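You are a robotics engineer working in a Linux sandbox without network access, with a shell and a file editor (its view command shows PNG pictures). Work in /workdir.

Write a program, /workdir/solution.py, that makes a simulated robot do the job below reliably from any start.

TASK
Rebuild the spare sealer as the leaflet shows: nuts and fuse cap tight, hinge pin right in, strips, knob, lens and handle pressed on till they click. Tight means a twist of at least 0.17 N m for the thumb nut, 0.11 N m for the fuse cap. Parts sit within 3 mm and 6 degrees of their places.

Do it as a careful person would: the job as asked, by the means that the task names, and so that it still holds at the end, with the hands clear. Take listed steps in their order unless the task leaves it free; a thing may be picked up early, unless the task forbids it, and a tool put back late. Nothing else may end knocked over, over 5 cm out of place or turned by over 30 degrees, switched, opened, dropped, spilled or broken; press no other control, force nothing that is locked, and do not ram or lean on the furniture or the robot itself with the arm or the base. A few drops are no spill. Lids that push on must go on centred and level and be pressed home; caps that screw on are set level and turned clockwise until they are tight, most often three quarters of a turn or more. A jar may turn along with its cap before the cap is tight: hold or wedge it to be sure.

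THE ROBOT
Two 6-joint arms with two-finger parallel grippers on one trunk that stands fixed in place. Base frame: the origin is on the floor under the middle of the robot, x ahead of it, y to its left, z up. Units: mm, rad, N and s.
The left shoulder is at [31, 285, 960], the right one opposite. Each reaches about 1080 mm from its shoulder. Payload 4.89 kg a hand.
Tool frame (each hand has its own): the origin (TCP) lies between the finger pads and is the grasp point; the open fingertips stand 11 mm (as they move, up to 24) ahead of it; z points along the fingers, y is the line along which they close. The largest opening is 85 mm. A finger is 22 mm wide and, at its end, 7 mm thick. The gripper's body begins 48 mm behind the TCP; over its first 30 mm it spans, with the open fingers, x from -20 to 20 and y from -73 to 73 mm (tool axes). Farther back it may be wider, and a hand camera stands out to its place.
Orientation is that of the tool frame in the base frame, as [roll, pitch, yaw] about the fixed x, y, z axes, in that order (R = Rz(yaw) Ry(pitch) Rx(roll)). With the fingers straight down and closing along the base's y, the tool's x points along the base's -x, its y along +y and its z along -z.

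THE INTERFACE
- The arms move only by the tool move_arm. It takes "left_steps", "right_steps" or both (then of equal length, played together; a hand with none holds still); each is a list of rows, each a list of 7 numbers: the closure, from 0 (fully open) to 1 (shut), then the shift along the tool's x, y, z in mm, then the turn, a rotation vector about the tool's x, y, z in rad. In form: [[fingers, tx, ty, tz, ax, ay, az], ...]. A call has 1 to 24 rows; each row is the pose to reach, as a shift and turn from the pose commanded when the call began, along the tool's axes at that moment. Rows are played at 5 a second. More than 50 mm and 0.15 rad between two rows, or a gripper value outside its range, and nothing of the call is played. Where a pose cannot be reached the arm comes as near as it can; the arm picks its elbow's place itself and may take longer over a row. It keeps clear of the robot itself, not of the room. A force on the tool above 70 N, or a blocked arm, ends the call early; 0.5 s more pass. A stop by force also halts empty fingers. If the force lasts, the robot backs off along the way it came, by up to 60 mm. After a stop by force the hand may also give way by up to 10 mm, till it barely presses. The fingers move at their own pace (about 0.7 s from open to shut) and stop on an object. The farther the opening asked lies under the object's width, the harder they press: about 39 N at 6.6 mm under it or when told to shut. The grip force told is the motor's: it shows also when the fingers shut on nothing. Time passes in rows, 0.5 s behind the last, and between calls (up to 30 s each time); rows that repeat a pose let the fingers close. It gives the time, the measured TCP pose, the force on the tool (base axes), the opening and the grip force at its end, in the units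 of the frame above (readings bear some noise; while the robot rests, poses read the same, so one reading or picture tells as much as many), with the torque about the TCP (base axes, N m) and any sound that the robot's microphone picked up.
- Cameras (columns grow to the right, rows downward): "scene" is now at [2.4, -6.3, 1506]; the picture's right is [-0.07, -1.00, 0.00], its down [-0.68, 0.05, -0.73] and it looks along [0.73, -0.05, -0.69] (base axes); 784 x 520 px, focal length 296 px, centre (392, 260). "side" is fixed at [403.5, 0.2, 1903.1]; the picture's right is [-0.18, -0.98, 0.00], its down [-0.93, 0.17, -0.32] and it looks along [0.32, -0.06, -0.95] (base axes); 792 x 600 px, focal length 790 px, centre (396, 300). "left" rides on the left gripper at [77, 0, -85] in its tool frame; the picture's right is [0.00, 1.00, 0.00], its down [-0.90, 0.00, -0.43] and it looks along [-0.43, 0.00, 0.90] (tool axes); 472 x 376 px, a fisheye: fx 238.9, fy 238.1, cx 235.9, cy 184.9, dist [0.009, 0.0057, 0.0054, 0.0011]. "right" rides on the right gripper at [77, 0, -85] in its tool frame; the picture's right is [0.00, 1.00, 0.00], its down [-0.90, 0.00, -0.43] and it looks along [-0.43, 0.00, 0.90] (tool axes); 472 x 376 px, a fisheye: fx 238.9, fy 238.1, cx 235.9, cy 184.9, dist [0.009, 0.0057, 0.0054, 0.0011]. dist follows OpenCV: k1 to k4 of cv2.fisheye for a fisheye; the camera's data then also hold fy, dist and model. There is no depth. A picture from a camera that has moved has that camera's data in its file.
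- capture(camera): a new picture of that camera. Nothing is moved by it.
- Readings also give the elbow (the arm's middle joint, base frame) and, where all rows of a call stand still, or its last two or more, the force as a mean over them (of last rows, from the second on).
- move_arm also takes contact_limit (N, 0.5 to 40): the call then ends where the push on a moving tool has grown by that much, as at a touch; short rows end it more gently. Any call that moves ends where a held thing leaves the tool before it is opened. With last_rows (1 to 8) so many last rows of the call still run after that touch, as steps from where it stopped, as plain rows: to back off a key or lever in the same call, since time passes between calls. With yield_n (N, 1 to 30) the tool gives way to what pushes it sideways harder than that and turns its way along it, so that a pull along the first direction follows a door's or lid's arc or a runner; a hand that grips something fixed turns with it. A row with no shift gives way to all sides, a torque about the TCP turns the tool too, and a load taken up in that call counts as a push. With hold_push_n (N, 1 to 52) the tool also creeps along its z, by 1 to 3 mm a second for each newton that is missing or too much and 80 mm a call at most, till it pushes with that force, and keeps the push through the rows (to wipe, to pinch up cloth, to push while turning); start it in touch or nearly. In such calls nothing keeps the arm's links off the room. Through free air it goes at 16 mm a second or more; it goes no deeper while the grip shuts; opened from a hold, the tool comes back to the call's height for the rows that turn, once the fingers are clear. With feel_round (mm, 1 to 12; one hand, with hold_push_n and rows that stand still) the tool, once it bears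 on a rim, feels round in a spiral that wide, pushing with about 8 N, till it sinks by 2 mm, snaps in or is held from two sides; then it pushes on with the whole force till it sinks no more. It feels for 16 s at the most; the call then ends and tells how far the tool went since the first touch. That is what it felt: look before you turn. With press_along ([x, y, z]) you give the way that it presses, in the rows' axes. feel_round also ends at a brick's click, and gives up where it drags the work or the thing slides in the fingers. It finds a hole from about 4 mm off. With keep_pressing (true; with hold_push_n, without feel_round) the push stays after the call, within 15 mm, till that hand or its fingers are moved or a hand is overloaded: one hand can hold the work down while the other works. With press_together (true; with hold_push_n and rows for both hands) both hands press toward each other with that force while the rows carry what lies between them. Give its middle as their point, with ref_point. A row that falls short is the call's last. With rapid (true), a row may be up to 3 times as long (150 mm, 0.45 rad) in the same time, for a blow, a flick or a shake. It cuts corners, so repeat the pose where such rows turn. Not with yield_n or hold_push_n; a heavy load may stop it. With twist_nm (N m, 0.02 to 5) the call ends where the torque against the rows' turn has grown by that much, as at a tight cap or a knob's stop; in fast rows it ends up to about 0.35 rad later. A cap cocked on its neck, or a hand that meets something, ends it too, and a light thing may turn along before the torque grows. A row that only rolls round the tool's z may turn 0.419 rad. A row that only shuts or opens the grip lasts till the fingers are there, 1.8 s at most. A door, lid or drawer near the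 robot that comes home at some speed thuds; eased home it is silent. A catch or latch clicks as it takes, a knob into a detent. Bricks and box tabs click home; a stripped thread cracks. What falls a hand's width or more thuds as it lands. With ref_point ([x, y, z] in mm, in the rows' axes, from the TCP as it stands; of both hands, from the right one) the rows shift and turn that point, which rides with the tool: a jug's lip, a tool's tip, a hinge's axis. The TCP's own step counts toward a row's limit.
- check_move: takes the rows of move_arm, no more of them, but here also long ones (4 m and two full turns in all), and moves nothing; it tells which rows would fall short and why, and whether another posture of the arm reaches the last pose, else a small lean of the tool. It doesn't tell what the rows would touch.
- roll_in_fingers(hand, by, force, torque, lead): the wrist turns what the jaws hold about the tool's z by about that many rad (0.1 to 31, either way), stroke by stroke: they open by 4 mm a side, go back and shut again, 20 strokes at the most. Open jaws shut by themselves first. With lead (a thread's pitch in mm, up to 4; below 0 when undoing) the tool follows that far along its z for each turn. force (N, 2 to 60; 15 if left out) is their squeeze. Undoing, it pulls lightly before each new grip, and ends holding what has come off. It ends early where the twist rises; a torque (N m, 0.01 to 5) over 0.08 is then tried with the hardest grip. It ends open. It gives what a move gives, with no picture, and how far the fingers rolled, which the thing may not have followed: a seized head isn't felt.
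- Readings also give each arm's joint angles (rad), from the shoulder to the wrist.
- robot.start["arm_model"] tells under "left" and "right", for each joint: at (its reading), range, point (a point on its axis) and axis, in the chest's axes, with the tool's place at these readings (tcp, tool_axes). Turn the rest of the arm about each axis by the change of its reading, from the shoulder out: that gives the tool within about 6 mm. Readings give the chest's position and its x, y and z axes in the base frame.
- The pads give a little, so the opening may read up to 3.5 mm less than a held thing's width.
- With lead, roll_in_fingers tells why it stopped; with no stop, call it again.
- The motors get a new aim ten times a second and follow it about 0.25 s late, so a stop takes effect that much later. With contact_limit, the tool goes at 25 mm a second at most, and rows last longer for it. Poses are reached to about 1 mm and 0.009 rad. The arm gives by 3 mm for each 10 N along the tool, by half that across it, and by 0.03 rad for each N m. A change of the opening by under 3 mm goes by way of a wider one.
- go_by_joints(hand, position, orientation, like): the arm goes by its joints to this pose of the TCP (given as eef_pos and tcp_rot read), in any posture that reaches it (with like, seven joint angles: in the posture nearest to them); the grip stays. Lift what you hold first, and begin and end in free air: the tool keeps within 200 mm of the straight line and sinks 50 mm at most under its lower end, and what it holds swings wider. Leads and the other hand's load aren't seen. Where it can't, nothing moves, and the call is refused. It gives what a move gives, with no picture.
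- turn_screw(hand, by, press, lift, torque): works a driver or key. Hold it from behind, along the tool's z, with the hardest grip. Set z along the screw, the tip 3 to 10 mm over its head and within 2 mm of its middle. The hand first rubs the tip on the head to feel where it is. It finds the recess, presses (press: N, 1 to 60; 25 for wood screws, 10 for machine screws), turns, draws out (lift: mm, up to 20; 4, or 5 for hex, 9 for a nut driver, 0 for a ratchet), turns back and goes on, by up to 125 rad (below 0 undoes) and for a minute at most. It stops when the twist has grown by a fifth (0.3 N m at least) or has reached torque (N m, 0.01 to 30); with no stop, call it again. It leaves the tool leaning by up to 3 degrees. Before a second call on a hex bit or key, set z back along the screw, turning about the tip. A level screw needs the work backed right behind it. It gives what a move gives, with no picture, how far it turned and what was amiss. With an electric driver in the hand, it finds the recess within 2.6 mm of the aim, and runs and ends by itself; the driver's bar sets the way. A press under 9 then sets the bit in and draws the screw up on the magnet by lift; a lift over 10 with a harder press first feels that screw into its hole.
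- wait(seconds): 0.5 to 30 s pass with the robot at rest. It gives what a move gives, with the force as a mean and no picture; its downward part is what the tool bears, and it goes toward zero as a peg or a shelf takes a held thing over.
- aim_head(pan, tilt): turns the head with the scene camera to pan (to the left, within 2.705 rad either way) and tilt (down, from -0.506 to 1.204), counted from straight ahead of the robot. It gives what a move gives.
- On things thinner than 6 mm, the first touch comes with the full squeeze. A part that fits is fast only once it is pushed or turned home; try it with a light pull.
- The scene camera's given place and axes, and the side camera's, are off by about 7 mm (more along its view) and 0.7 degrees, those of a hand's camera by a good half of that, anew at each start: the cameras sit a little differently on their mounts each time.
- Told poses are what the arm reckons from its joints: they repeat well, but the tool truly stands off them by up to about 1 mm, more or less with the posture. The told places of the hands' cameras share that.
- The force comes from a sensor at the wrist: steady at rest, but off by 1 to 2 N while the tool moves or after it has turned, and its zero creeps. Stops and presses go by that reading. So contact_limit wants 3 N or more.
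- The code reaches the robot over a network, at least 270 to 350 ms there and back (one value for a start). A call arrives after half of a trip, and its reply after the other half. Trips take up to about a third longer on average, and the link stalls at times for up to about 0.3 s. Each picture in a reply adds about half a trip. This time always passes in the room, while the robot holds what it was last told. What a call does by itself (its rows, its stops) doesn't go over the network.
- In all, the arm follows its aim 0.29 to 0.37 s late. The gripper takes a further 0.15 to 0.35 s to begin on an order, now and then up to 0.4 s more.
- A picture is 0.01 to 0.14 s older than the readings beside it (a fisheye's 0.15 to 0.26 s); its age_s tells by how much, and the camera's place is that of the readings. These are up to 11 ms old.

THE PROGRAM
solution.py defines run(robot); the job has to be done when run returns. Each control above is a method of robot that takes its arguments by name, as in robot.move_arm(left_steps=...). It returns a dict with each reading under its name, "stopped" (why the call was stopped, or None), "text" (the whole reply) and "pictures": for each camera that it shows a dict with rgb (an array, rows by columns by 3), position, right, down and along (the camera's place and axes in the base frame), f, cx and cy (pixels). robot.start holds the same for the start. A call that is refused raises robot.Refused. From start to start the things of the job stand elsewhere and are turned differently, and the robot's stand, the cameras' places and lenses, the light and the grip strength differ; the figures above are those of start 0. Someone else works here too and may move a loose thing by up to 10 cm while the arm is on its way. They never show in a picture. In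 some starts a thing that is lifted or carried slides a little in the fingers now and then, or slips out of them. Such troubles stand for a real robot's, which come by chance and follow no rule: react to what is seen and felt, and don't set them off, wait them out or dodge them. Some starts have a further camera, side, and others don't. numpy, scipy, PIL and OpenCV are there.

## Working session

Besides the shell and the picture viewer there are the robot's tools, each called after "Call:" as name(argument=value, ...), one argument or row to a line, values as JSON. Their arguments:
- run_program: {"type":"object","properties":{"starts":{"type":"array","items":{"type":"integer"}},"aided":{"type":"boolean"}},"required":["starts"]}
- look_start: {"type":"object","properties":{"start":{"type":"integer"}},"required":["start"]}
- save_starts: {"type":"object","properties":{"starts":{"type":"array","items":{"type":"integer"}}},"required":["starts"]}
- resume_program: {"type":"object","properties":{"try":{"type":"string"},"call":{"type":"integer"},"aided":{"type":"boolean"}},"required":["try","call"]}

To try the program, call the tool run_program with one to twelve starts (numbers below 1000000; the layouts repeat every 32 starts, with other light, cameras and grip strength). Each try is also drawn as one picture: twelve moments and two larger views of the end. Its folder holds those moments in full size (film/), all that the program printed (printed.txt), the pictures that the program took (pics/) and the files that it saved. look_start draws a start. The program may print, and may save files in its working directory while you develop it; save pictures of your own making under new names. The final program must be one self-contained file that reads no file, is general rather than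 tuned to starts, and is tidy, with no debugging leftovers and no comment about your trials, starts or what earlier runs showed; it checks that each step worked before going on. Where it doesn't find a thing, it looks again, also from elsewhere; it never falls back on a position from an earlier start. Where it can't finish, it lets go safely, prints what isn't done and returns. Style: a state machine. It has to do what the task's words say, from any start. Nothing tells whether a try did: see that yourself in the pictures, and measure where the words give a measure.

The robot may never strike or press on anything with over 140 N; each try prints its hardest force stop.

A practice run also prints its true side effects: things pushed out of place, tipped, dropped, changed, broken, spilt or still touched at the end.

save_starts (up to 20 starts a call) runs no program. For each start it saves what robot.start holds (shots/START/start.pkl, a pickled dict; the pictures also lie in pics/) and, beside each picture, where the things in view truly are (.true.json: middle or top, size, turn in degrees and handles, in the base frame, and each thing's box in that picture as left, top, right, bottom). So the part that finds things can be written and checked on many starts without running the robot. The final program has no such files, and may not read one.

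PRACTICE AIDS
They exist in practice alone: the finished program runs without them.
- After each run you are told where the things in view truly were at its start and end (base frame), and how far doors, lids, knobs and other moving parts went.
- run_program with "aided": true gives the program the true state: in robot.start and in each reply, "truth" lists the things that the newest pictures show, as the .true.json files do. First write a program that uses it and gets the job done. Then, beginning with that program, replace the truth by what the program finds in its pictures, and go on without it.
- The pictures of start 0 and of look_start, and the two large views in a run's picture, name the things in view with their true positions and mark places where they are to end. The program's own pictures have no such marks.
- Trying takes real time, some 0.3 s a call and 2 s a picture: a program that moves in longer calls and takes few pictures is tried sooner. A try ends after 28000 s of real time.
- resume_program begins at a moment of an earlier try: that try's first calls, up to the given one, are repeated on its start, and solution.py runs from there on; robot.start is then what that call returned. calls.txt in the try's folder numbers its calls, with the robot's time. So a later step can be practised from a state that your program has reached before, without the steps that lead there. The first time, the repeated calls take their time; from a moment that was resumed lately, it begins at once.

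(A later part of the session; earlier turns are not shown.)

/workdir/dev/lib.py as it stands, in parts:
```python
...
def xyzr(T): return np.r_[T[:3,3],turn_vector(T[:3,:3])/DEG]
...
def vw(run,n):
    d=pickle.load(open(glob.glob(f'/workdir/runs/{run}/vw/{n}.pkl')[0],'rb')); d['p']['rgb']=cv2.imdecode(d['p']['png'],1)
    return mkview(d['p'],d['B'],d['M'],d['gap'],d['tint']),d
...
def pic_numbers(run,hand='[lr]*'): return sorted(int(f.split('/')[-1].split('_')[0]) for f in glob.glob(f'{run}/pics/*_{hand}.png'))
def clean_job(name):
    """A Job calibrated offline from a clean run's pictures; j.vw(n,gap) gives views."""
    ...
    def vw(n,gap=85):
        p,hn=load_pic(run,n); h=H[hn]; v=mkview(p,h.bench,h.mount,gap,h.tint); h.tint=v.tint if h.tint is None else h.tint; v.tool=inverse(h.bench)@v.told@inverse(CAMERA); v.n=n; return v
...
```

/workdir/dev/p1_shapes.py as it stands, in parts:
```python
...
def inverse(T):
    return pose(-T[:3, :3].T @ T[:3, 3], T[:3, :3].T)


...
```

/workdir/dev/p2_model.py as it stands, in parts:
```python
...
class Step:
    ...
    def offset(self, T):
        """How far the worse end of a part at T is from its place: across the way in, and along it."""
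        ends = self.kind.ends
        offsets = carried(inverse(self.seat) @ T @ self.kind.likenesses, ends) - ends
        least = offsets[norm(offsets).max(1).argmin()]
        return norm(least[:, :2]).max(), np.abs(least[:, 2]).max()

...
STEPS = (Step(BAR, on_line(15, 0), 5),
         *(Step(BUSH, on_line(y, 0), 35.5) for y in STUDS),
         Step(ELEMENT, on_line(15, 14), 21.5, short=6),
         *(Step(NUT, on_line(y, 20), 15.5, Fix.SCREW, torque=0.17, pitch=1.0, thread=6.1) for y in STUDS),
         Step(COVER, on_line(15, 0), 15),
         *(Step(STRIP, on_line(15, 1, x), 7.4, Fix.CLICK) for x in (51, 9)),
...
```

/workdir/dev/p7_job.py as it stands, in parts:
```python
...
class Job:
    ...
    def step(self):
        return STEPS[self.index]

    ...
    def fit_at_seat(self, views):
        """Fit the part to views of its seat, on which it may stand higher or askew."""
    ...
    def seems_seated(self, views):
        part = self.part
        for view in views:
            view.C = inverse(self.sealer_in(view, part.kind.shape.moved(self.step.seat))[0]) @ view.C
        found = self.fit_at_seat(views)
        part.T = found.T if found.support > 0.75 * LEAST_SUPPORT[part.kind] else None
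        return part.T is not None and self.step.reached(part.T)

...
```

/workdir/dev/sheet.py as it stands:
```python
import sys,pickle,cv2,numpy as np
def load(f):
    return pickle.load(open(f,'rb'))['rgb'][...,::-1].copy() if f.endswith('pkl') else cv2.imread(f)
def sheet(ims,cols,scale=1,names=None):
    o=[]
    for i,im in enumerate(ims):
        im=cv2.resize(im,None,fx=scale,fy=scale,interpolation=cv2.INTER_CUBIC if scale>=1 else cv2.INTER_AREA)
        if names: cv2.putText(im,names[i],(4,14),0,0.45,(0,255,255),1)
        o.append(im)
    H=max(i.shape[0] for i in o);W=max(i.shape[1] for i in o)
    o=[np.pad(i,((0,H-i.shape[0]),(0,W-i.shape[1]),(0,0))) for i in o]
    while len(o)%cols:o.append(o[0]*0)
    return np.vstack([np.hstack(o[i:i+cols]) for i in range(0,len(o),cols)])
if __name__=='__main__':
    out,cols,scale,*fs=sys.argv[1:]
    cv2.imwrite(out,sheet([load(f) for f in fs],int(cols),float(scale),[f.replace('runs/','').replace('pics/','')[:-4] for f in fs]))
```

Call:
run_program(
  starts=[167,168,169,170,171,172,173,174,175,179,183,186],
  aided=false,
)

```text
start 167: the program ran to its end; ended at 1475 s after 642 calls; force stops 0; side effects: none; picture: runs/029_start167/film.png
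truly, at the start (base frame, mm): ceramic bush middle [778.0, -210.0, 747.0], turned -156.0 degrees; ceramic bush middle [900.0, -145.0, 747.0], turned -56.0 degrees; insulating bar middle [749.0, 64.0, 758.0], turned 100.0 degrees; heating element middle [702.0, 190.0, 761.0], turned -90.0 degrees; glass cloth cover middle [842.0, 459.0, 749.0], turned -7.0 degrees; timer module middle [624.0, 488.0, 757.0], turned -52.0 degrees; cartridge fuse middle [600.0, -72.0, 759.0], turned -50.0 degrees; rubber buffer middle [631.0, -255.0, 761.0], turned 114.0 degrees; spare sealer arm middle [650.0, 188.0, 776.0], turned -90.0 degrees; hinge pin middle [664.0, -217.0, 746.0], turned -104.0 degrees; thumb nut middle [811.0, -60.0, 746.0], turned -16.0 degrees; thumb nut middle [778.0, -161.0, 746.0], turned -86.0 degrees; clamp strip middle [834.0, 555.0, 753.0], turned -21.0 degrees; clamp strip middle [928.0, 626.0, 753.0], turned 170.0 degrees; timer knob middle [838.0, -326.0, 749.0], turned 43.0 degrees; fuse cap middle [934.0, -228.0, 754.0], turned 147.0 degrees
truly, at the end (base frame, mm): ceramic bush middle [893.0, 85.0, 797.0], turned 166.0 degrees; ceramic bush middle [893.0, 324.0, 797.0], turned 55.0 degrees; insulating bar middle [894.0, 205.0, 797.0], turned 90.0 degrees; heating element middle [893.0, 204.0, 807.0], turned -90.0 degrees; glass cloth cover middle [893.0, 205.0, 799.0], turned -90.0 degrees; timer module middle [825.0, 289.0, 807.0], turned -90.0 degrees; rubber buffer middle [893.0, 366.0, 811.0], turned -148.0 degrees; spare sealer arm middle [893.0, 199.0, 834.0], turned -90.0 degrees; hinge pin middle [889.0, 30.0, 829.0], turned -90.0 degrees; thumb nut middle [893.0, 85.0, 816.0], turned -56.0 degrees; thumb nut middle [893.0, 325.0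, 816.0], turned -70.0 degrees; clamp strip middle [914.0, 205.0, 805.0], turned -90.0 degrees; clamp strip middle [872.0, 205.0, 805.0], turned 90.0 degrees; timer knob middle [828.0, 289.0, 825.0], turned 132.0 degrees; fuse cap middle [825.0, 190.0, 818.0], turned 50.0 degrees; lamp lens middle [825.0, 125.0, 798.0], turned 26.0 degrees
heating element: it is not in its place
thumb nut: it is no longer where it was
fuse cap: the right hand was held up: stopped in row 21 (right hand): the held thing left the tool; the commanded pose is now the measured one
The sealer is rebuilt.

start 168: the program ran to its end; ended at 1684 s after 779 calls; force stops 0; side effects: none; picture: runs/029_start168/film.png
truly, at the start (base frame, mm): ceramic bush middle [784.0, -241.0, 747.0], turned -84.0 degrees; ceramic bush middle [776.0, -384.0, 747.0], turned -77.0 degrees; insulating bar middle [986.0, -267.0, 747.0], turned 87.0 degrees; heating element middle [690.0, -140.0, 749.0], turned -90.0 degrees; glass cloth cover middle [879.0, 95.0, 749.0], turned 170.0 degrees; timer module middle [649.0, 284.0, 757.0], turned -2.0 degrees; cartridge fuse middle [727.0, -406.0, 759.0], turned 179.0 degrees; rubber buffer middle [751.0, -510.0, 761.0], turned -2.0 degrees; spare sealer arm middle [650.0, -162.0, 776.0], turned -90.0 degrees; hinge pin middle [609.0, -449.0, 746.0], turned 164.0 degrees; thumb nut middle [873.0, -394.0, 746.0], turned 11.0 degrees; thumb nut middle [941.0, -561.0, 746.0], turned -118.0 degrees; clamp strip middle [884.0, 185.0, 753.0], turned -3.0 degrees; clamp strip middle [783.0, 262.0, 753.0], turned -4.0 degrees; timer knob middle [788.0, -614.0, 749.0], turned 62.0 degrees; fuse cap middle [881.0, -489.0, 754.0], turned 36.0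 degrees
truly, at the end (base frame, mm): ceramic bush middle [892.0, -26.0, 797.0], turned -2.0 degrees; ceramic bush middle [893.0, -265.0, 797.0], turned -8.0 degrees; insulating bar middle [892.0, -145.0, 797.0], turned 90.0 degrees; heating element middle [892.0, -145.0, 807.0], turned -90.0 degrees; glass cloth cover middle [892.0, -145.0, 799.0], turned -90.0 degrees; timer module middle [825.0, -60.0, 807.0], turned -90.0 degrees; cartridge fuse middle [825.0, -160.0, 809.0], turned -161.0 degrees; rubber buffer middle [893.0, 15.0, 811.0], turned 74.0 degrees; spare sealer arm middle [893.0, -152.0, 834.0], turned -90.0 degrees; hinge pin middle [888.0, -321.0, 829.0], turned -90.0 degrees; thumb nut middle [893.0, -25.0, 816.0], turned -39.0 degrees; thumb nut middle [893.0, -265.0, 816.0], turned -56.0 degrees; clamp strip middle [872.0, -145.0, 805.0], turned 90.0 degrees; clamp strip middle [914.0, -145.0, 805.0], turned 90.0 degrees; timer knob middle [827.0, -60.0, 825.0], turned 112.0 degrees; fuse cap middle [825.0, -160.0, 818.0], turned 17.0 degrees
spare sealer arm: it did not go in
spare sealer arm: it did not go in
The sealer is rebuilt.

start 169: the program ran to its end; ended at 1434 s after 692 calls; force stops 0; side effects: none; picture: runs/029_start169/film.png
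truly, at the start (base frame, mm): ceramic bush middle [832.0, -510.0, 747.0], turned -95.0 degrees; ceramic bush middle [754.0, -632.0, 747.0], turned -76.0 degrees; insulating bar middle [696.0, -391.0, 747.0], turned -132.0 degrees; heating element middle [645.0, -372.0, 761.0], turned -134.0 degrees; glass cloth cover middle [897.0, -255.0, 749.0], turned -53.0 degrees; timer module middle [959.0, -411.0, 757.0], turned 95.0 degrees; cartridge fuse middle [453.0, -577.0, 759.0], turned -60.0 degrees; rubber buffer middle [405.0, -494.0, 761.0], turned -139.0 degrees; spare sealer arm middle [593.0, -326.0, 776.0], turned -135.0 degrees; hinge pin middle [482.0, -646.0, 746.0], turned 128.0 degrees; thumb nut middle [593.0, -627.0, 746.0], turned 84.0 degrees; thumb nut middle [577.0, -700.0, 746.0], turned -122.0 degrees; clamp strip middle [976.0, -224.0, 753.0], turned -49.0 degrees; clamp strip middle [1046.0, -177.0, 753.0], turned 133.0 degrees; timer knob middle [400.0, -657.0, 749.0], turned -90.0 degrees; fuse cap middle [539.0, -745.0, 754.0], turned -4.0 degrees
truly, at the end (base frame, mm): ceramic bush middle [691.0, -572.0, 797.0], turned -26.0 degrees; ceramic bush middle [861.0, -401.0, 797.0], turned 19.0 degrees; insulating bar middle [776.0, -487.0, 797.0], turned -135.0 degrees; heating element middle [777.0, -487.0, 807.0], turned -135.0 degrees; glass cloth cover middle [776.0, -488.0, 799.0], turned 45.0 degrees; timer module middle [789.0, -379.0, 807.0], turned -135.0 degrees; cartridge fuse middle [717.0, -449.0, 809.0], turned -32.0 degrees; rubber buffer middle [890.0, -373.0, 811.0], turned -78.0 degrees; spare sealer arm middle [773.0, -491.0, 834.0], turned -135.0 degrees; hinge pin middle [650.0, -607.0, 829.0], turned -135.0 degrees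; thumb nut middle [861.0, -402.0, 816.0], turned 10.0 degrees; thumb nut middle [692.0, -571.0, 816.0], turned -74.0 degrees; clamp strip middle [791.0, -501.0, 805.0], turned 45.0 degrees; clamp strip middle [762.0, -472.0, 805.0], turned -135.0 degrees; timer knob middle [791.0, -381.0, 825.0], turned -37.0 degrees; fuse cap middle [718.0, -449.0, 818.0], turned -37.0 degrees
insulating bar: the right hand was held up: stopped in row 9 (right hand): the held thing left the tool; the commanded pose is now the measured one
insulating bar: the right hand was held up: stopped in row 8 (right hand): the held thing left the tool; the commanded pose is now the measured one
thumb nut: the right hand was held up: stopped in row 8 (right hand): the held thing left the tool; the commanded pose is now the measured one
handle: the right hand was held up: stopped in row 7 (right hand): the held thing left the tool; the commanded pose is now the measured one
The sealer is rebuilt.

start 170: the program ran to its end; ended at 1325 s after 581 calls; force stops 0; side effects: none; picture: runs/029_start170/film.png
truly, at the start (base frame, mm): ceramic bush middle [631.0, -547.0, 747.0], turned 83.0 degrees; ceramic bush middle [847.0, -554.0, 747.0], turned 37.0 degrees; insulating bar middle [740.0, -210.0, 765.0], turned -90.0 degrees; heating element middle [702.0, -210.0, 761.0], turned -90.0 degrees; glass cloth cover middle [810.0, 39.0, 749.0], turned -166.0 degrees; timer module middle [654.0, 80.0, 757.0], turned 124.0 degrees; cartridge fuse middle [714.0, -444.0, 759.0], turned -33.0 degrees; rubber buffer middle [964.0, -395.0, 761.0], turned 15.0 degrees; spare sealer arm middle [650.0, -211.0, 776.0], turned -90.0 degrees; hinge pin middle [825.0, -648.0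, 746.0], turned 163.0 degrees; thumb nut middle [775.0, -491.0, 746.0], turned 17.0 degrees; thumb nut middle [892.0, -555.0, 746.0], turned 65.0 degrees; clamp strip middle [780.0, 152.0, 753.0], turned -169.0 degrees; clamp strip middle [959.0, 150.0, 753.0], turned -7.0 degrees; timer knob middle [688.0, -571.0, 749.0], turned 141.0 degrees; fuse cap middle [1004.0, -562.0, 754.0], turned -89.0 degrees
truly, at the end (base frame, mm): ceramic bush middle [893.0, -315.0, 797.0], turned -157.0 degrees; ceramic bush middle [892.0, -75.0, 797.0], turned 148.0 degrees; insulating bar middle [893.0, -196.0, 797.0], turned -90.0 degrees; heating element middle [893.0, -195.0, 807.0], turned -90.0 degrees; glass cloth cover middle [893.0, -194.0, 799.0], turned -91.0 degrees; timer module middle [826.0, -111.0, 807.0], turned -90.0 degrees; cartridge fuse middle [825.0, -210.0, 809.0], turned -15.0 degrees; rubber buffer middle [893.0, -34.0, 811.0], turned 72.0 degrees; spare sealer arm middle [894.0, -201.0, 834.0], turned -90.0 degrees; hinge pin middle [889.0, -370.0, 829.0], turned -90.0 degrees; thumb nut middle [893.0, -315.0, 816.0], turned -47.0 degrees; thumb nut middle [893.0, -75.0, 816.0], turned 64.0 degrees; clamp strip middle [914.0, -195.0, 805.0], turned -90.0 degrees; clamp strip middle [872.0, -195.0, 805.0], turned 90.0 degrees; timer knob middle [829.0, -111.0, 825.0], turned -156.0 degrees; fuse cap middle [825.0, -210.0, 818.0], turned -52.0 degrees
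timer knob: the right hand was held up: stopped in row 15 (right hand): the held thing left the tool; the commanded pose is now the measured one
The sealer is rebuilt.

start 171: the program ran to its end; ended at 1234 s after 561 calls; force stops 0; side effects: none; picture: runs/029_start171/film.png
truly, at the start (base frame, mm): ceramic bush middle [945.0, 122.0, 747.0], turned -17.0 degrees; ceramic bush middle [849.0, 240.0, 747.0], turned 119.0 degrees; insulating bar middle [504.0, 544.0, 753.0], turned 134.0 degrees; heating element middle [610.0, 383.0, 761.0], turned -45.0 degrees; glass cloth cover middle [516.0, 677.0, 749.0], turned 40.0 degrees; timer module middle [479.0, 875.0, 757.0], turned -110.0 degrees; cartridge fuse middle [903.0, 237.0, 759.0], turned 66.0 degrees; rubber buffer middle [796.0, 270.0, 761.0], turned -111.0 degrees; spare sealer arm middle [574.0, 345.0, 776.0], turned -45.0 degrees; hinge pin middle [773.0, 118.0, 746.0], turned 137.0 degrees; thumb nut middle [892.0, 302.0, 746.0], turned -151.0 degrees; thumb nut middle [947.0, 285.0, 746.0], turned -117.0 degrees; clamp strip middle [476.0, 732.0, 753.0], turned 47.0 degrees; clamp strip middle [395.0, 769.0, 753.0], turned -134.0 degrees; timer knob middle [953.0, 229.0, 749.0], turned 145.0 degrees; fuse cap middle [1013.0, 238.0, 754.0], turned 130.0 degrees
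truly, at the end (base frame, mm): ceramic bush middle [819.0, 444.0, 797.0], turned -45.0 degrees; ceramic bush middle [649.0, 614.0, 797.0], turned 77.0 degrees; insulating bar middle [735.0, 529.0, 797.0], turned 135.0 degrees; heating element middle [734.0, 529.0, 807.0], turned -45.0 degrees; glass cloth cover middle [735.0, 529.0, 799.0], turned -45.0 degrees; timer module middle [626.0, 541.0, 807.0], turned -45.0 degrees; cartridge fuse middle [696.0, 470.0, 809.0], turned 86.0 degrees; rubber buffer middle [621.0, 642.0, 811.0], turned -121.0 degrees; spare sealer arm middle [739.0, 525.0, 834.0], turned -45.0 degrees; hinge pin middle [855.0, 402.0, 829.0], turned -45.0 degrees; thumb nut middle [649.0, 614.0, 816.0], turned -146.0 degrees; thumb nut middle [819.0, 444.0, 816.0], turned -153.0 degrees; clamp strip middle [719.0, 514.0, 805.0], turned -45.0 degrees; clamp strip middle [749.0, 544.0, 805.0], turned 135.0 degrees; timer knob middle [627.0, 543.0, 825.0], turned 135.0 degrees; fuse cap middle [697.0, 470.0, 818.0], turned 105.0 degrees
thumb nut: it is no longer where it was
The sealer is rebuilt.

start 172: the program ran to its end; ended at 1445 s after 623 calls; force stops 0; side effects: none; picture: runs/029_start172/film.png
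truly, at the start (base frame, mm): ceramic bush middle [859.0, -376.0, 747.0], turned 51.0 degrees; ceramic bush middle [900.0, -260.0, 747.0], turned 55.0 degrees; insulating bar middle [826.0, 202.0, 747.0], turned -175.0 degrees; heating element middle [722.0, -14.0, 761.0], turned -90.0 degrees; glass cloth cover middle [816.0, 244.0, 749.0], turned 7.0 degrees; timer module middle [654.0, 254.0, 757.0], turned -9.0 degrees; cartridge fuse middle [734.0, -237.0, 759.0], turned -55.0 degrees; rubber buffer middle [627.0, -306.0, 761.0], turned -5.0 degrees; spare sealer arm middle [650.0, -12.0, 776.0], turned -90.0 degrees; hinge pin middle [699.0, -434.0, 746.0], turned -178.0 degrees; thumb nut middle [833.0, -262.0, 746.0], turned 32.0 degrees; thumb nut middle [943.0, -377.0, 746.0], turned 69.0 degrees; clamp strip middle [912.0, 331.0, 753.0], turned 3.0 degrees; clamp strip middle [918.0, 412.0, 753.0], turned 13.0 degrees; timer knob middle [789.0, -350.0, 749.0], turned -81.0 degrees; fuse cap middle [725.0, -332.0, 754.0], turned 139.0 degrees
truly, at the end (base frame, mm): ceramic bush middle [893.0, -116.0, 797.0], turned 158.0 degrees; ceramic bush middle [894.0, 124.0, 797.0], turned 105.0 degrees; insulating bar middle [894.0, 4.0, 797.0], turned 90.0 degrees; heating element middle [893.0, 5.0, 807.0], turned -90.0 degrees; glass cloth cover middle [893.0, 5.0, 799.0], turned 90.0 degrees; timer module middle [825.0, 90.0, 807.0], turned -90.0 degrees; cartridge fuse middle [825.0, -11.0, 809.0], turned -35.0 degrees; rubber buffer middle [893.0, 165.0, 811.0], turned -35.0 degrees; spare sealer arm middle [893.0, -2.0, 834.0], turned -90.0 degrees; hinge pin middle [888.0, -171.0, 829.0], turned -90.0 degrees; thumb nut middle [893.0, -115.0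, 816.0], turned 62.0 degrees; thumb nut middle [893.0, 125.0, 816.0], turned 79.0 degrees; clamp strip middle [914.0, 5.0, 805.0], turned -90.0 degrees; clamp strip middle [872.0, 5.0, 805.0], turned -90.0 degrees; timer knob middle [828.0, 90.0, 825.0], turned -20.0 degrees; fuse cap middle [825.0, -10.0, 818.0], turned 98.0 degrees
heating element: it is not in its place
spare sealer arm: it is not in its place
spare sealer arm: it is not in its place
spare sealer arm: it is not in its place
The sealer is rebuilt.

start 173: the program ran to its end; ended at 1293 s after 606 calls; force stops 0; side effects: none; picture: runs/029_start173/film.png
truly, at the start (base frame, mm): ceramic bush middle [679.0, 435.0, 747.0], turned -133.0 degrees; ceramic bush middle [1021.0, 235.0, 747.0], turned 144.0 degrees; insulating bar middle [574.0, 506.0, 759.0], turned 119.0 degrees; heating element middle [610.0, 380.0, 761.0], turned -46.0 degrees; glass cloth cover middle [518.0, 646.0, 749.0], turned 36.0 degrees; timer module middle [650.0, 725.0, 757.0], turned -82.0 degrees; cartridge fuse middle [798.0, 280.0, 759.0], turned -96.0 degrees; rubber buffer middle [946.0, 123.0, 761.0], turned -174.0 degrees; spare sealer arm middle [574.0, 346.0, 776.0], turned -45.0 degrees; hinge pin middle [824.0, 167.0, 749.0], turned 131.0 degrees; thumb nut middle [832.0, 240.0, 746.0], turned 173.0 degrees; thumb nut middle [980.0, 324.0, 746.0], turned -139.0 degrees; clamp strip middle [444.0, 678.0, 753.0], turned 45.0 degrees; clamp strip middle [580.0, 865.0, 753.0], turned 37.0 degrees; timer knob middle [842.0, 86.0, 749.0], turned -60.0 degrees; fuse cap middle [997.0, 141.0, 754.0], turned 117.0 degrees
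truly, at the end (base frame, mm): ceramic bush middle [819.0, 444.0, 797.0], turned -45.0 degrees; ceramic bush middle [648.0, 614.0, 797.0], turned 113.0 degrees; insulating bar middle [734.0, 530.0, 797.0], turned 135.0 degrees; heating element middle [734.0, 529.0, 807.0], turned -45.0 degrees; glass cloth cover middle [734.0, 530.0, 799.0], turned -45.0 degrees; timer module middle [626.0, 541.0, 807.0], turned -45.0 degrees; cartridge fuse middle [697.0, 471.0, 809.0], turned -76.0 degrees; rubber buffer middle [621.0, 643.0, 811.0], turned 168.0 degrees; spare sealer arm middle [739.0, 525.0, 834.0], turned -45.0 degrees; hinge pin middle [855.0, 402.0, 829.0], turned -45.0 degrees; thumb nut middle [819.0, 444.0, 816.0], turned 142.0 degrees; thumb nut middle [649.0, 614.0, 816.0], turned -131.0 degrees; clamp strip middle [749.0, 544.0, 805.0], turned -45.0 degrees; clamp strip middle [719.0, 514.0, 805.0], turned -45.0 degrees; timer knob middle [627.0, 543.0, 825.0], turned -21.0 degrees; fuse cap middle [696.0, 470.0, 818.0], turned 74.0 degrees
heating element: it is not in its place
lamp lens: it is no longer where it was
hinge pin: it did not go in
hinge pin: the left hand was held up: the arm fell short
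hinge pin: the left hand was held up: the arm fell short
The sealer is rebuilt.

start 174: the program ran to its end; ended at 1414 s after 618 calls; force stops 0; side effects: none; picture: runs/029_start174/film.png
truly, at the start (base frame, mm): ceramic bush middle [980.0, -74.0, 747.0], turned -32.0 degrees; ceramic bush middle [722.0, -308.0, 747.0], turned -1.0 degrees; insulating bar middle [767.0, 47.0, 747.0], turned 92.0 degrees; heating element middle [712.0, -79.0, 761.0], turned -87.0 degrees; glass cloth cover middle [911.0, 212.0, 749.0], turned -176.0 degrees; timer module middle [662.0, 207.0, 757.0], turned -107.0 degrees; cartridge fuse middle [791.0, -285.0, 759.0], turned 160.0 degrees; rubber buffer middle [853.0, -264.0, 761.0], turned -37.0 degrees; spare sealer arm middle [650.0, -62.0, 776.0], turned -90.0 degrees; hinge pin middle [780.0, -358.0, 746.0], turned 32.0 degrees; thumb nut middle [909.0, -296.0, 746.0], turned -74.0 degrees; thumb nut middle [813.0, -451.0, 746.0], turned -122.0 degrees; clamp strip middle [854.0, 298.0, 753.0], turned -162.0 degrees; clamp strip middle [693.0, 409.0, 753.0], turned -170.0 degrees; timer knob middle [706.0, -455.0, 749.0], turned 23.0 degrees; fuse cap middle [849.0, -359.0, 754.0], turned 26.0 degrees
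truly, at the end (base frame, mm): ceramic bush middle [893.0, -166.0, 797.0], turned -109.0 degrees; ceramic bush middle [893.0, 74.0, 797.0], turned -68.0 degrees; insulating bar middle [893.0, -46.0, 797.0], turned -90.0 degrees; heating element middle [893.0, -46.0, 807.0], turned -90.0 degrees; glass cloth cover middle [892.0, -46.0, 799.0], turned 90.0 degrees; timer module middle [825.0, 39.0, 807.0], turned -90.0 degrees; cartridge fuse middle [825.0, -61.0, 809.0], turned -180.0 degrees; rubber buffer middle [894.0, 116.0, 811.0], turned -67.0 degrees; spare sealer arm middle [893.0, -51.0, 834.0], turned -90.0 degrees; hinge pin middle [888.0, -220.0, 829.0], turned -90.0 degrees; thumb nut middle [893.0, -165.0, 816.0], turned 15.0 degrees; thumb nut middle [893.0, 75.0, 816.0], turned -103.0 degrees; clamp strip middle [872.0, -45.0, 805.0], turned 90.0 degrees; clamp strip middle [914.0, -45.0, 805.0], turned -90.0 degrees; timer knob middle [827.0, 39.0, 825.0], turned 62.0 degrees; fuse cap middle [825.0, -60.0, 818.0], turned 4.0 degrees
thumb nut: the fingers did not get it
The sealer is rebuilt.

start 175: the program ran to its end; ended at 1476 s after 672 calls; force stops 0; side effects: none; picture: runs/029_start175/film.png
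truly, at the start (base frame, mm): ceramic bush middle [940.0, -490.0, 747.0], turned -117.0 degrees; ceramic bush middle [784.0, -409.0, 747.0], turned -112.0 degrees; insulating bar middle [740.0, -110.0, 765.0], turned -90.0 degrees; heating element middle [702.0, -110.0, 761.0], turned -90.0 degrees; glass cloth cover middle [906.0, 155.0, 749.0], turned 4.0 degrees; timer module middle [734.0, 291.0, 757.0], turned 41.0 degrees; cartridge fuse middle [844.0, -336.0, 759.0], turned 171.0 degrees; rubber buffer middle [826.0, -420.0, 761.0], turned 17.0 degrees; spare sealer arm middle [650.0, -111.0, 776.0], turned -90.0 degrees; hinge pin middle [787.0, -369.0, 746.0], turned -87.0 degrees; thumb nut middle [939.0, -386.0, 746.0], turned -111.0 degrees; thumb nut middle [881.0, -411.0, 746.0], turned -158.0 degrees; clamp strip middle [960.0, 248.0, 753.0], turned 0.0 degrees; clamp strip middle [964.0, 335.0, 753.0], turned -26.0 degrees; timer knob middle [737.0, -417.0, 749.0], turned -60.0 degrees; fuse cap middle [735.0, -535.0, 754.0], turned 64.0 degrees
truly, at the end (base frame, mm): ceramic bush middle [893.0, 26.0, 797.0], turned -32.0 degrees; ceramic bush middle [893.0, -216.0, 797.0], turned 9.0 degrees; insulating bar middle [893.0, -95.0, 797.0], turned -90.0 degrees; heating element middle [893.0, -96.0, 807.0], turned -90.0 degrees; glass cloth cover middle [893.0, -94.0, 799.0], turned 90.0 degrees; timer module middle [826.0, -11.0, 807.0], turned -90.0 degrees; cartridge fuse middle [825.0, -109.0, 809.0], turned -179.0 degrees; rubber buffer middle [893.0, 66.0, 811.0], turned 78.0 degrees; spare sealer arm middle [894.0, -101.0, 834.0], turned -90.0 degrees; hinge pin middle [889.0, -270.0, 829.0], turned -90.0 degrees; thumb nut middle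 [893.0, -215.0, 816.0], turned -61.0 degrees; thumb nut middle [893.0, 25.0, 816.0], turned -159.0 degrees; clamp strip middle [914.0, -95.0, 805.0], turned 90.0 degrees; clamp strip middle [872.0, -95.0, 805.0], turned -90.0 degrees; timer knob middle [829.0, -11.0, 825.0], turned -30.0 degrees; fuse cap middle [825.0, -110.0, 818.0], turned 49.0 degrees
ceramic bush: it is no longer where it was
heating element: it is not in its place
The sealer is rebuilt.

start 179: the program ran to its end; ended at 1286 s after 593 calls; force stops 0; side effects: none; picture: runs/029_start179/film.png
truly, at the start (base frame, mm): ceramic bush middle [944.0, -284.0, 747.0], turned -81.0 degrees; ceramic bush middle [830.0, -379.0, 747.0], turned 124.0 degrees; insulating bar middle [780.0, 104.0, 748.0], turned -95.0 degrees; heating element middle [699.0, -62.0, 761.0], turned -87.0 degrees; glass cloth cover middle [979.0, 200.0, 749.0], turned 9.0 degrees; timer module middle [662.0, 381.0, 757.0], turned -104.0 degrees; cartridge fuse middle [623.0, -403.0, 759.0], turned -138.0 degrees; rubber buffer middle [764.0, -215.0, 761.0], turned -27.0 degrees; spare sealer arm middle [650.0, -61.0, 776.0], turned -90.0 degrees; hinge pin middle [679.0, -390.0, 757.0], turned -90.0 degrees; thumb nut middle [731.0, -323.0, 746.0], turned 85.0 degrees; thumb nut middle [781.0, -357.0, 746.0], turned 119.0 degrees; clamp strip middle [833.0, 298.0, 753.0], turned -15.0 degrees; clamp strip middle [834.0, 406.0, 753.0], turned 166.0 degrees; timer knob middle [845.0, -489.0, 749.0], turned -152.0 degrees; fuse cap middle [787.0, -486.0, 754.0], turned 93.0 degrees
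truly, at the end (base frame, mm): ceramic bush middle [892.0, -165.0, 797.0], turned 88.0 degrees; ceramic bush middle [893.0, 76.0, 797.0], turned -165.0 degrees; insulating bar middle [893.0, -45.0, 797.0], turned -90.0 degrees; heating element middle [893.0, -46.0, 807.0], turned -90.0 degrees; glass cloth cover middle [893.0, -45.0, 799.0], turned -90.0 degrees; timer module middle [825.0, 40.0, 807.0], turned -90.0 degrees; cartridge fuse middle [824.0, -59.0, 809.0], turned -108.0 degrees; rubber buffer middle [893.0, 115.0, 811.0], turned -67.0 degrees; spare sealer arm middle [893.0, -51.0, 834.0], turned -90.0 degrees; hinge pin middle [889.0, -220.0, 829.0], turned -90.0 degrees; thumb nut middle [893.0, -165.0, 816.0], turned 126.0 degrees; thumb nut middle [893.0, 75.0, 816.0], turned 139.0 degrees; clamp strip middle [914.0, -45.0, 805.0], turned 90.0 degrees; clamp strip middle [872.0, -45.0, 805.0], turned 90.0 degrees; timer knob middle [827.0, 40.0, 825.0], turned -122.0 degrees; fuse cap middle [825.0, -60.0, 818.0], turned 84.0 degrees
The sealer is rebuilt.

start 183: the program ran to its end; ended at 1366 s after 640 calls; force stops 0; side effects: none; picture: runs/029_start183/film.png
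truly, at the start (base frame, mm): ceramic bush middle [737.0, -308.0, 747.0], turned -179.0 degrees; ceramic bush middle [739.0, -347.0, 747.0], turned -112.0 degrees; insulating bar middle [764.0, -137.0, 747.0], turned 93.0 degrees; heating element middle [714.0, 23.0, 761.0], turned -94.0 degrees; glass cloth cover middle [899.0, 235.0, 749.0], turned -11.0 degrees; timer module middle [697.0, 459.0, 757.0], turned 21.0 degrees; cartridge fuse middle [752.0, -273.0, 759.0], turned -42.0 degrees; rubber buffer middle [974.0, -89.0, 761.0], turned -66.0 degrees; spare sealer arm middle [650.0, -12.0, 776.0], turned -90.0 degrees; hinge pin middle [841.0, -359.0, 746.0], turned -66.0 degrees; thumb nut middle [892.0, -279.0, 746.0], turned -103.0 degrees; thumb nut middle [979.0, -336.0, 746.0], turned 90.0 degrees; clamp strip middle [945.0, 313.0, 753.0], turned -3.0 degrees; clamp strip middle [1009.0, 436.0, 753.0], turned -26.0 degrees; timer knob middle [912.0, -447.0, 749.0], turned 54.0 degrees; fuse cap middle [918.0, -343.0, 754.0], turned 25.0 degrees
truly, at the end (base frame, mm): ceramic bush middle [892.0, -115.0, 797.0], turned -129.0 degrees; ceramic bush middle [893.0, 125.0, 797.0], turned -10.0 degrees; insulating bar middle [893.0, 5.0, 797.0], turned 90.0 degrees; heating element middle [893.0, 5.0, 807.0], turned -90.0 degrees; glass cloth cover middle [893.0, 4.0, 799.0], turned -90.0 degrees; timer module middle [825.0, 90.0, 807.0], turned -90.0 degrees; cartridge fuse middle [825.0, -10.0, 809.0], turned -23.0 degrees; rubber buffer middle [894.0, 165.0, 811.0], turned -14.0 degrees; spare sealer arm middle [893.0, -2.0, 834.0], turned -90.0 degrees; hinge pin middle [888.0, -170.0, 829.0], turned -90.0 degrees; thumb nut middle [893.0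, -115.0, 816.0], turned -68.0 degrees; thumb nut middle [893.0, 125.0, 816.0], turned 104.0 degrees; clamp strip middle [914.0, 5.0, 805.0], turned -90.0 degrees; clamp strip middle [872.0, 5.0, 805.0], turned -90.0 degrees; timer knob middle [828.0, 90.0, 825.0], turned 124.0 degrees; fuse cap middle [825.0, -10.0, 818.0], turned 1.0 degrees
spare sealer arm: the right hand was held up: stopped in row 9 (right hand): the held thing left the tool; the commanded pose is now the measured one
The sealer is rebuilt.

start 186: the program ran to its end; ended at 1548 s after 663 calls; force stops 0; side effects: none; picture: runs/029_start186/film.png
truly, at the start (base frame, mm): ceramic bush middle [609.0, -24.0, 747.0], turned -125.0 degrees; ceramic bush middle [918.0, -222.0, 747.0], turned -157.0 degrees; insulating bar middle [979.0, -76.0, 747.0], turned 97.0 degrees; heating element middle [679.0, -7.0, 749.0], turned -89.0 degrees; glass cloth cover middle [827.0, 259.0, 749.0], turned 174.0 degrees; timer module middle [653.0, 272.0, 757.0], turned 17.0 degrees; cartridge fuse middle [614.0, -220.0, 759.0], turned -60.0 degrees; rubber buffer middle [941.0, -347.0, 761.0], turned 169.0 degrees; spare sealer arm middle [778.0, -69.0, 766.0], turned -88.0 degrees; hinge pin middle [734.0, -312.0, 746.0], turned -80.0 degrees; thumb nut middle [979.0, -251.0, 746.0], turned -41.0 degrees; thumb nut middle [859.0, -370.0, 746.0], turned -34.0 degrees; clamp strip middle [856.0, 323.0, 753.0], turned 0.0 degrees; clamp strip middle [918.0, 428.0, 753.0], turned 152.0 degrees; timer knob middle [694.0, -387.0, 749.0], turned 19.0 degrees; fuse cap middle [903.0, -478.0, 754.0], turned -112.0 degrees
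truly, at the end (base frame, mm): ceramic bush middle [893.0, -116.0, 797.0], turned -33.0 degrees; ceramic bush middle [893.0, 124.0, 797.0], turned -168.0 degrees; insulating bar middle [893.0, 5.0, 797.0], turned 90.0 degrees; heating element middle [893.0, 5.0, 807.0], turned -90.0 degrees; glass cloth cover middle [894.0, 5.0, 799.0], turned 90.0 degrees; timer module middle [825.0, 90.0, 807.0], turned -90.0 degrees; cartridge fuse middle [826.0, -10.0, 809.0], turned -40.0 degrees; rubber buffer middle [894.0, 166.0, 811.0], turned -147.0 degrees; spare sealer arm middle [894.0, -2.0, 834.0], turned -90.0 degrees; hinge pin middle [888.0, -170.0, 829.0], turned -90.0 degrees; thumb nut middle [893.0, 125.0, 816.0], turned -29.0 degrees; thumb nut middle [893.0, -115.0, 816.0], turned 17.0 degrees; clamp strip middle [872.0, 5.0, 805.0], turned -90.0 degrees; clamp strip middle [914.0, 5.0, 805.0], turned 90.0 degrees; timer knob middle [828.0, 90.0, 825.0], turned 49.0 degrees; fuse cap middle [825.0, -10.0, 818.0], turned -133.0 degrees
heating element: it is not in its place
The sealer is rebuilt.
```

```bash
cd /workdir; cat dev/fin.py; echo ----; cat dev/c4.py; echo ----; cat dev/at.py; ls; ls tries 2>/dev/null | tail -15; cmp solution.py dev/clean_029.py && echo same
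```

```text
import sys,glob,cv2,json,numpy as np
ims=[]
for r in sorted(glob.glob(f'/workdir/runs/{sys.argv[1]}')):
    ps=sorted((p for p in glob.glob(r+'/pics/*.png') if 'left' in p or 'right' in p),key=lambda p:int(p.split('/')[-1].split('_')[0]))
    best=None
    for p in ps[-3:]:
        im=cv2.imread(p).astype(int); red=((im[...,2]>1.9*im[...,1])&(im[...,2]>1.9*im[...,0])&(im[...,2]>80))[40:-60,40:-40].sum()
        if best is None or red>best[0]: best=(red,p)
    im=cv2.resize(cv2.imread(best[1]),(400,319),interpolation=cv2.INTER_AREA); cv2.putText(im,r.split('start')[-1],(5,20),0,.7,(0,255,255),2); ims.append(im)
while len(ims)%4: ims.append(ims[0]*0)
cv2.imwrite('/workdir/v/a.png',np.vstack([np.hstack(ims[i:i+4]) for i in range(0,len(ims),4)]))
----
from lib import *
ims=[]
for name,sets in (('021_start151',((743,745,747),(759,761,763),(774,776,778),(797,799,801))),*((f'021_start{s}',None) for s in (144,145,146,148,149,150,152,153,154,155))):
    j=clean_job(name)
    for p,s in zip(j.bench.parts,STEPS): p.T,p.fitted=s.seat,True
    j.index=17
    for ns in sets or [pic_numbers(j.run_dir)[-3:]]:
        vs=[j.vw(n) for n in ns]; ok=j.seems_seated(vs); m=j.fit_at_seat(vs)
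        print(name,ns,ok,xyzr(inverse(j.step.seat)@m.T),round(m.support,2),np.array(j.step.offset(m.T)))
        if sets: ims+=[draw(v,[(HANDLE.shape,j.step.seat)],size=260,text=str(v.n)) for v in vs]
cv2.imwrite('/workdir/v/a.png',sheet(ims,6))
----
# at.py run x y z radius_px lo hi [n]: crops round a base-frame point
from lib import *
def crops(run,P,r,lo,hi,n=8):
    run=glob.glob('/workdir/runs/'+run)[0]; out=[]
    ns=sorted(int(f.split('/')[-1].split('_')[0]) for f in glob.glob(run+'/pics/*_[lr]*.png'))
    for k in ns:
        if not lo<=k<=hi: continue
        p,_=load_pic(run,k); C=camera_pose(p); v=View.__new__(View); v.lens=(p['f'],p['fy'],p['cx'],p['cy'],(*p['dist'][::-1],1.0)); v.C=C
        c=v.project(np.array(P,float)); d=norm(C[:3,3]-P)
        if not(30<c[0]<440 and 20<c[1]<330 and d<330): continue
        rr=r*239/d; kk=100/rr; im=cv2.warpAffine(p['rgb'][...,::-1].copy(),np.array([[kk,0,100-kk*c[0]],[0,kk,100-kk*c[1]]]),(200,200),flags=cv2.INTER_CUBIC)
        cv2.putText(im,str(k),(3,14),0,.5,(0,255,255),1); out.append(im)
    return out[-n:]
if __name__=='__main__':
    ims=[]
    for a in sys.argv[1:]:
        a=a.split(); ims+=crops(a[0],np.array(a[1:4],float),float(a[4]),*map(int,a[5:]))
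    cv2.imwrite('/workdir/v/a.png',sheet(ims,8))
dev
pics
runs
shots
solution.py
start0
v
same
```

```bash
cd /workdir; python3 dev/fin.py '029*'; ls -la v/a.png
```

```text
-rw-r--r-- 1 agent agent 2280870 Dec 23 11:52 v/a.png
```

View /workdir/v/a.png

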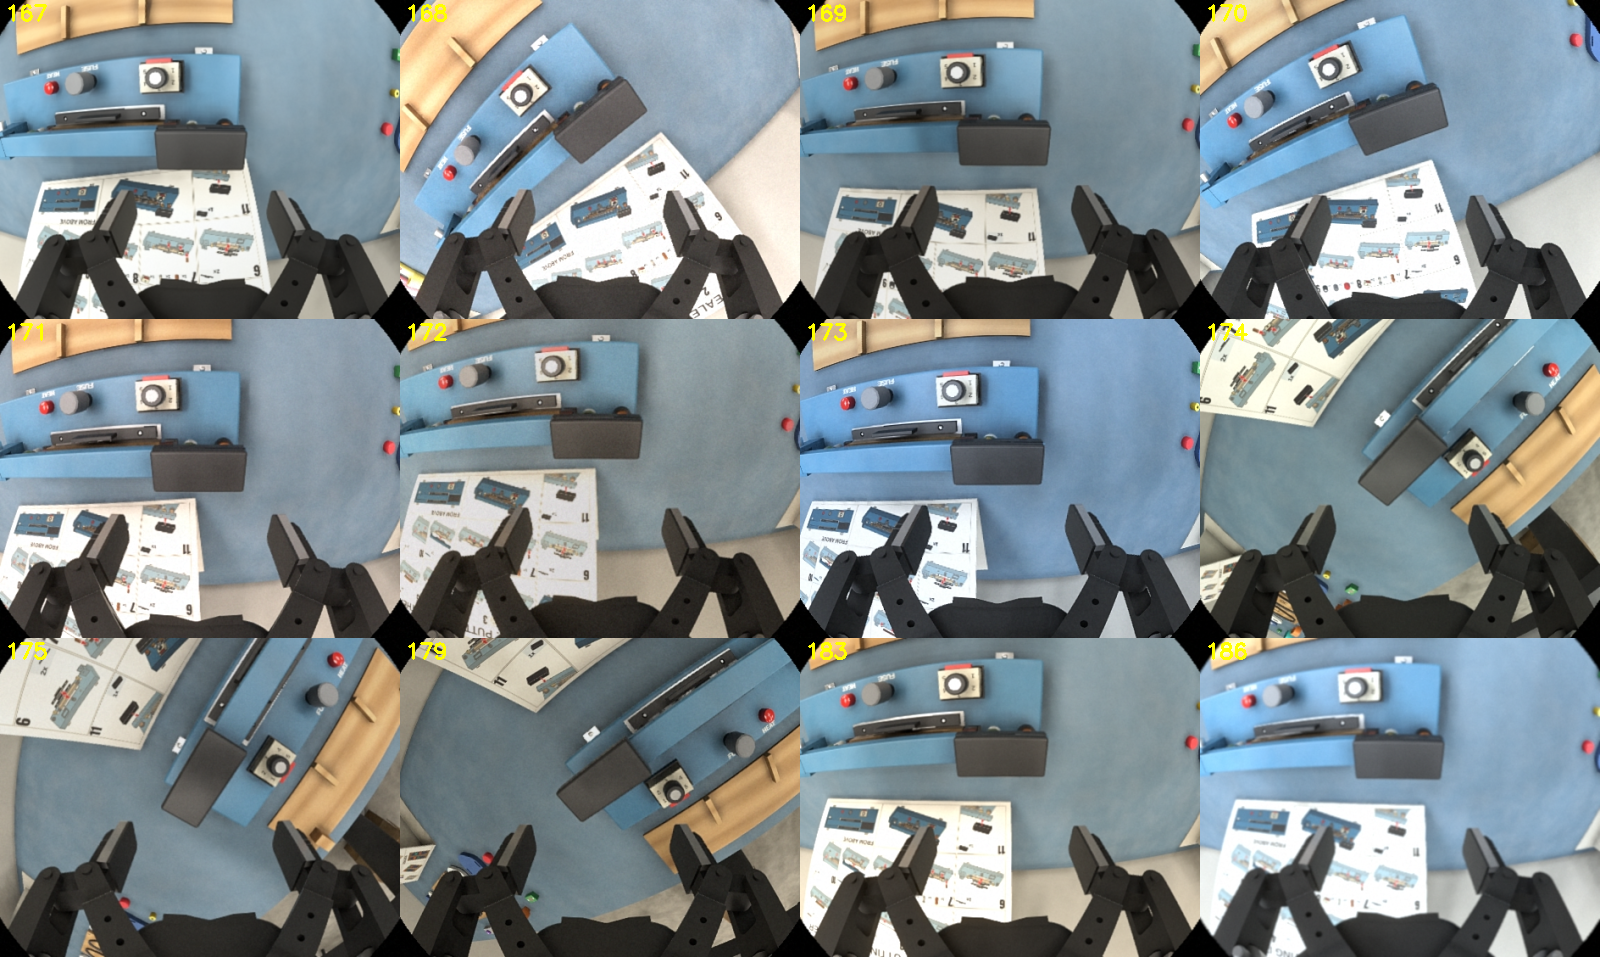

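```bash
cd /workdir/dev; cat > c7.py <<'EOF'
from lib import *
print([ (i,s.kind.name) for i,s in enumerate(STEPS)])
for r in sorted(glob.glob('/workdir/runs/'+sys.argv[1])):
    name=r.split('/')[-1]
    j=clean_job(name)
    for p,s in zip(j.bench.parts,STEPS): p.T,p.fitted=s.seat,True
    j.index=17
    ns=pic_numbers(j.run_dir)[-3:]
    vs=[j.vw(n) for n in ns]; ok=j.seems_seated(vs); m=j.fit_at_seat(vs)
    print(name,ns,ok,xyzr(inverse(j.step.seat)@m.T),round(m.support,2),np.array(j.step.offset(m.T)))
EOF
timeout 550 python3 c7.py '029*'
```

```text
[(0, 'insulating bar'), (1, 'ceramic bush'), (2, 'ceramic bush'), (3, 'heating element'), (4, 'thumb nut'), (5, 'thumb nut'), (6, 'glass cloth cover'), (7, 'clamp strip'), (8, 'clamp strip'), (9, 'rubber buffer'), (10, 'cartridge fuse'), (11, 'timer module'), (12, 'lamp lens'), (13, 'fuse cap'), (14, 'timer knob'), (15, 'spare sealer arm'), (16, 'hinge pin'), (17, 'handle')]
029_start167 [689, 691, 693] True [ 0.39 -0.72 -0.87  0.01 -0.01 -0.46] 0.7 [1.12 0.88]
029_start168 [831, 833, 835] True [ 1.2  -0.87 -0.59 -0.26  0.26  0.17] 0.77 [1.56 0.78]
029_start169 [740, 742, 745] True [ 0.2   0.36 -0.82 -0.16  1.26 -0.23] 0.68 [0.71 1.73]
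029_start170 [628, 630, 632] True [ 0.89  0.41 -0.52 -0.14  0.55  0.06] 0.71 [1.1  0.92]
029_start171 [604, 607, 609] True [ 0.53  0.13 -0.43 -0.24  0.65  0.02] 0.72 [0.67 0.89]
029_start172 [670, 672, 674] True [ 1.13  0.11  0.57 -0.5  -0.01 -0.09] 0.71 [1.16 0.58]
029_start173 [650, 652, 654] True [ 1.06  0.64 -0.38 -0.22 -0.12  0.13] 0.69 [1.29 0.46]
029_start174 [664, 666, 668] True [ 0.32 -0.76  0.44 -0.57  0.27 -0.31] 0.71 [0.96 0.63]
029_start175 [716, 718, 720] True [ 0.36  0.96 -1.09 -0.18  1.11 -0.41] 0.76 [1.41 1.89]
029_start179 [638, 641, 643] True [ 0.24 -0.8   0.52 -0.26  0.56 -0.07] 0.71 [0.87 0.92]
029_start183 [687, 689, 691] True [ 1.52 -0.38 -0.27 -0.52 -0.02 -0.14] 0.71 [1.56 0.29]
029_start186 [711, 713, 715] True [ 1.2  -0.13  0.15 -0.49 -0.14  0.18] 0.6 [1.19 0.25]
```

```bash
cd /workdir/dev; cat ../runs/029_start167/printed.txt | head -60; python3 at.py "029_start167 825 190 815 35 400 700 32"
```

```text
heating element: it is not in its place
thumb nut: it is no longer where it was
fuse cap: the right hand was held up: stopped in row 21 (right hand): the held thing left the tool; the commanded pose is now the measured one
The sealer is rebuilt.
```

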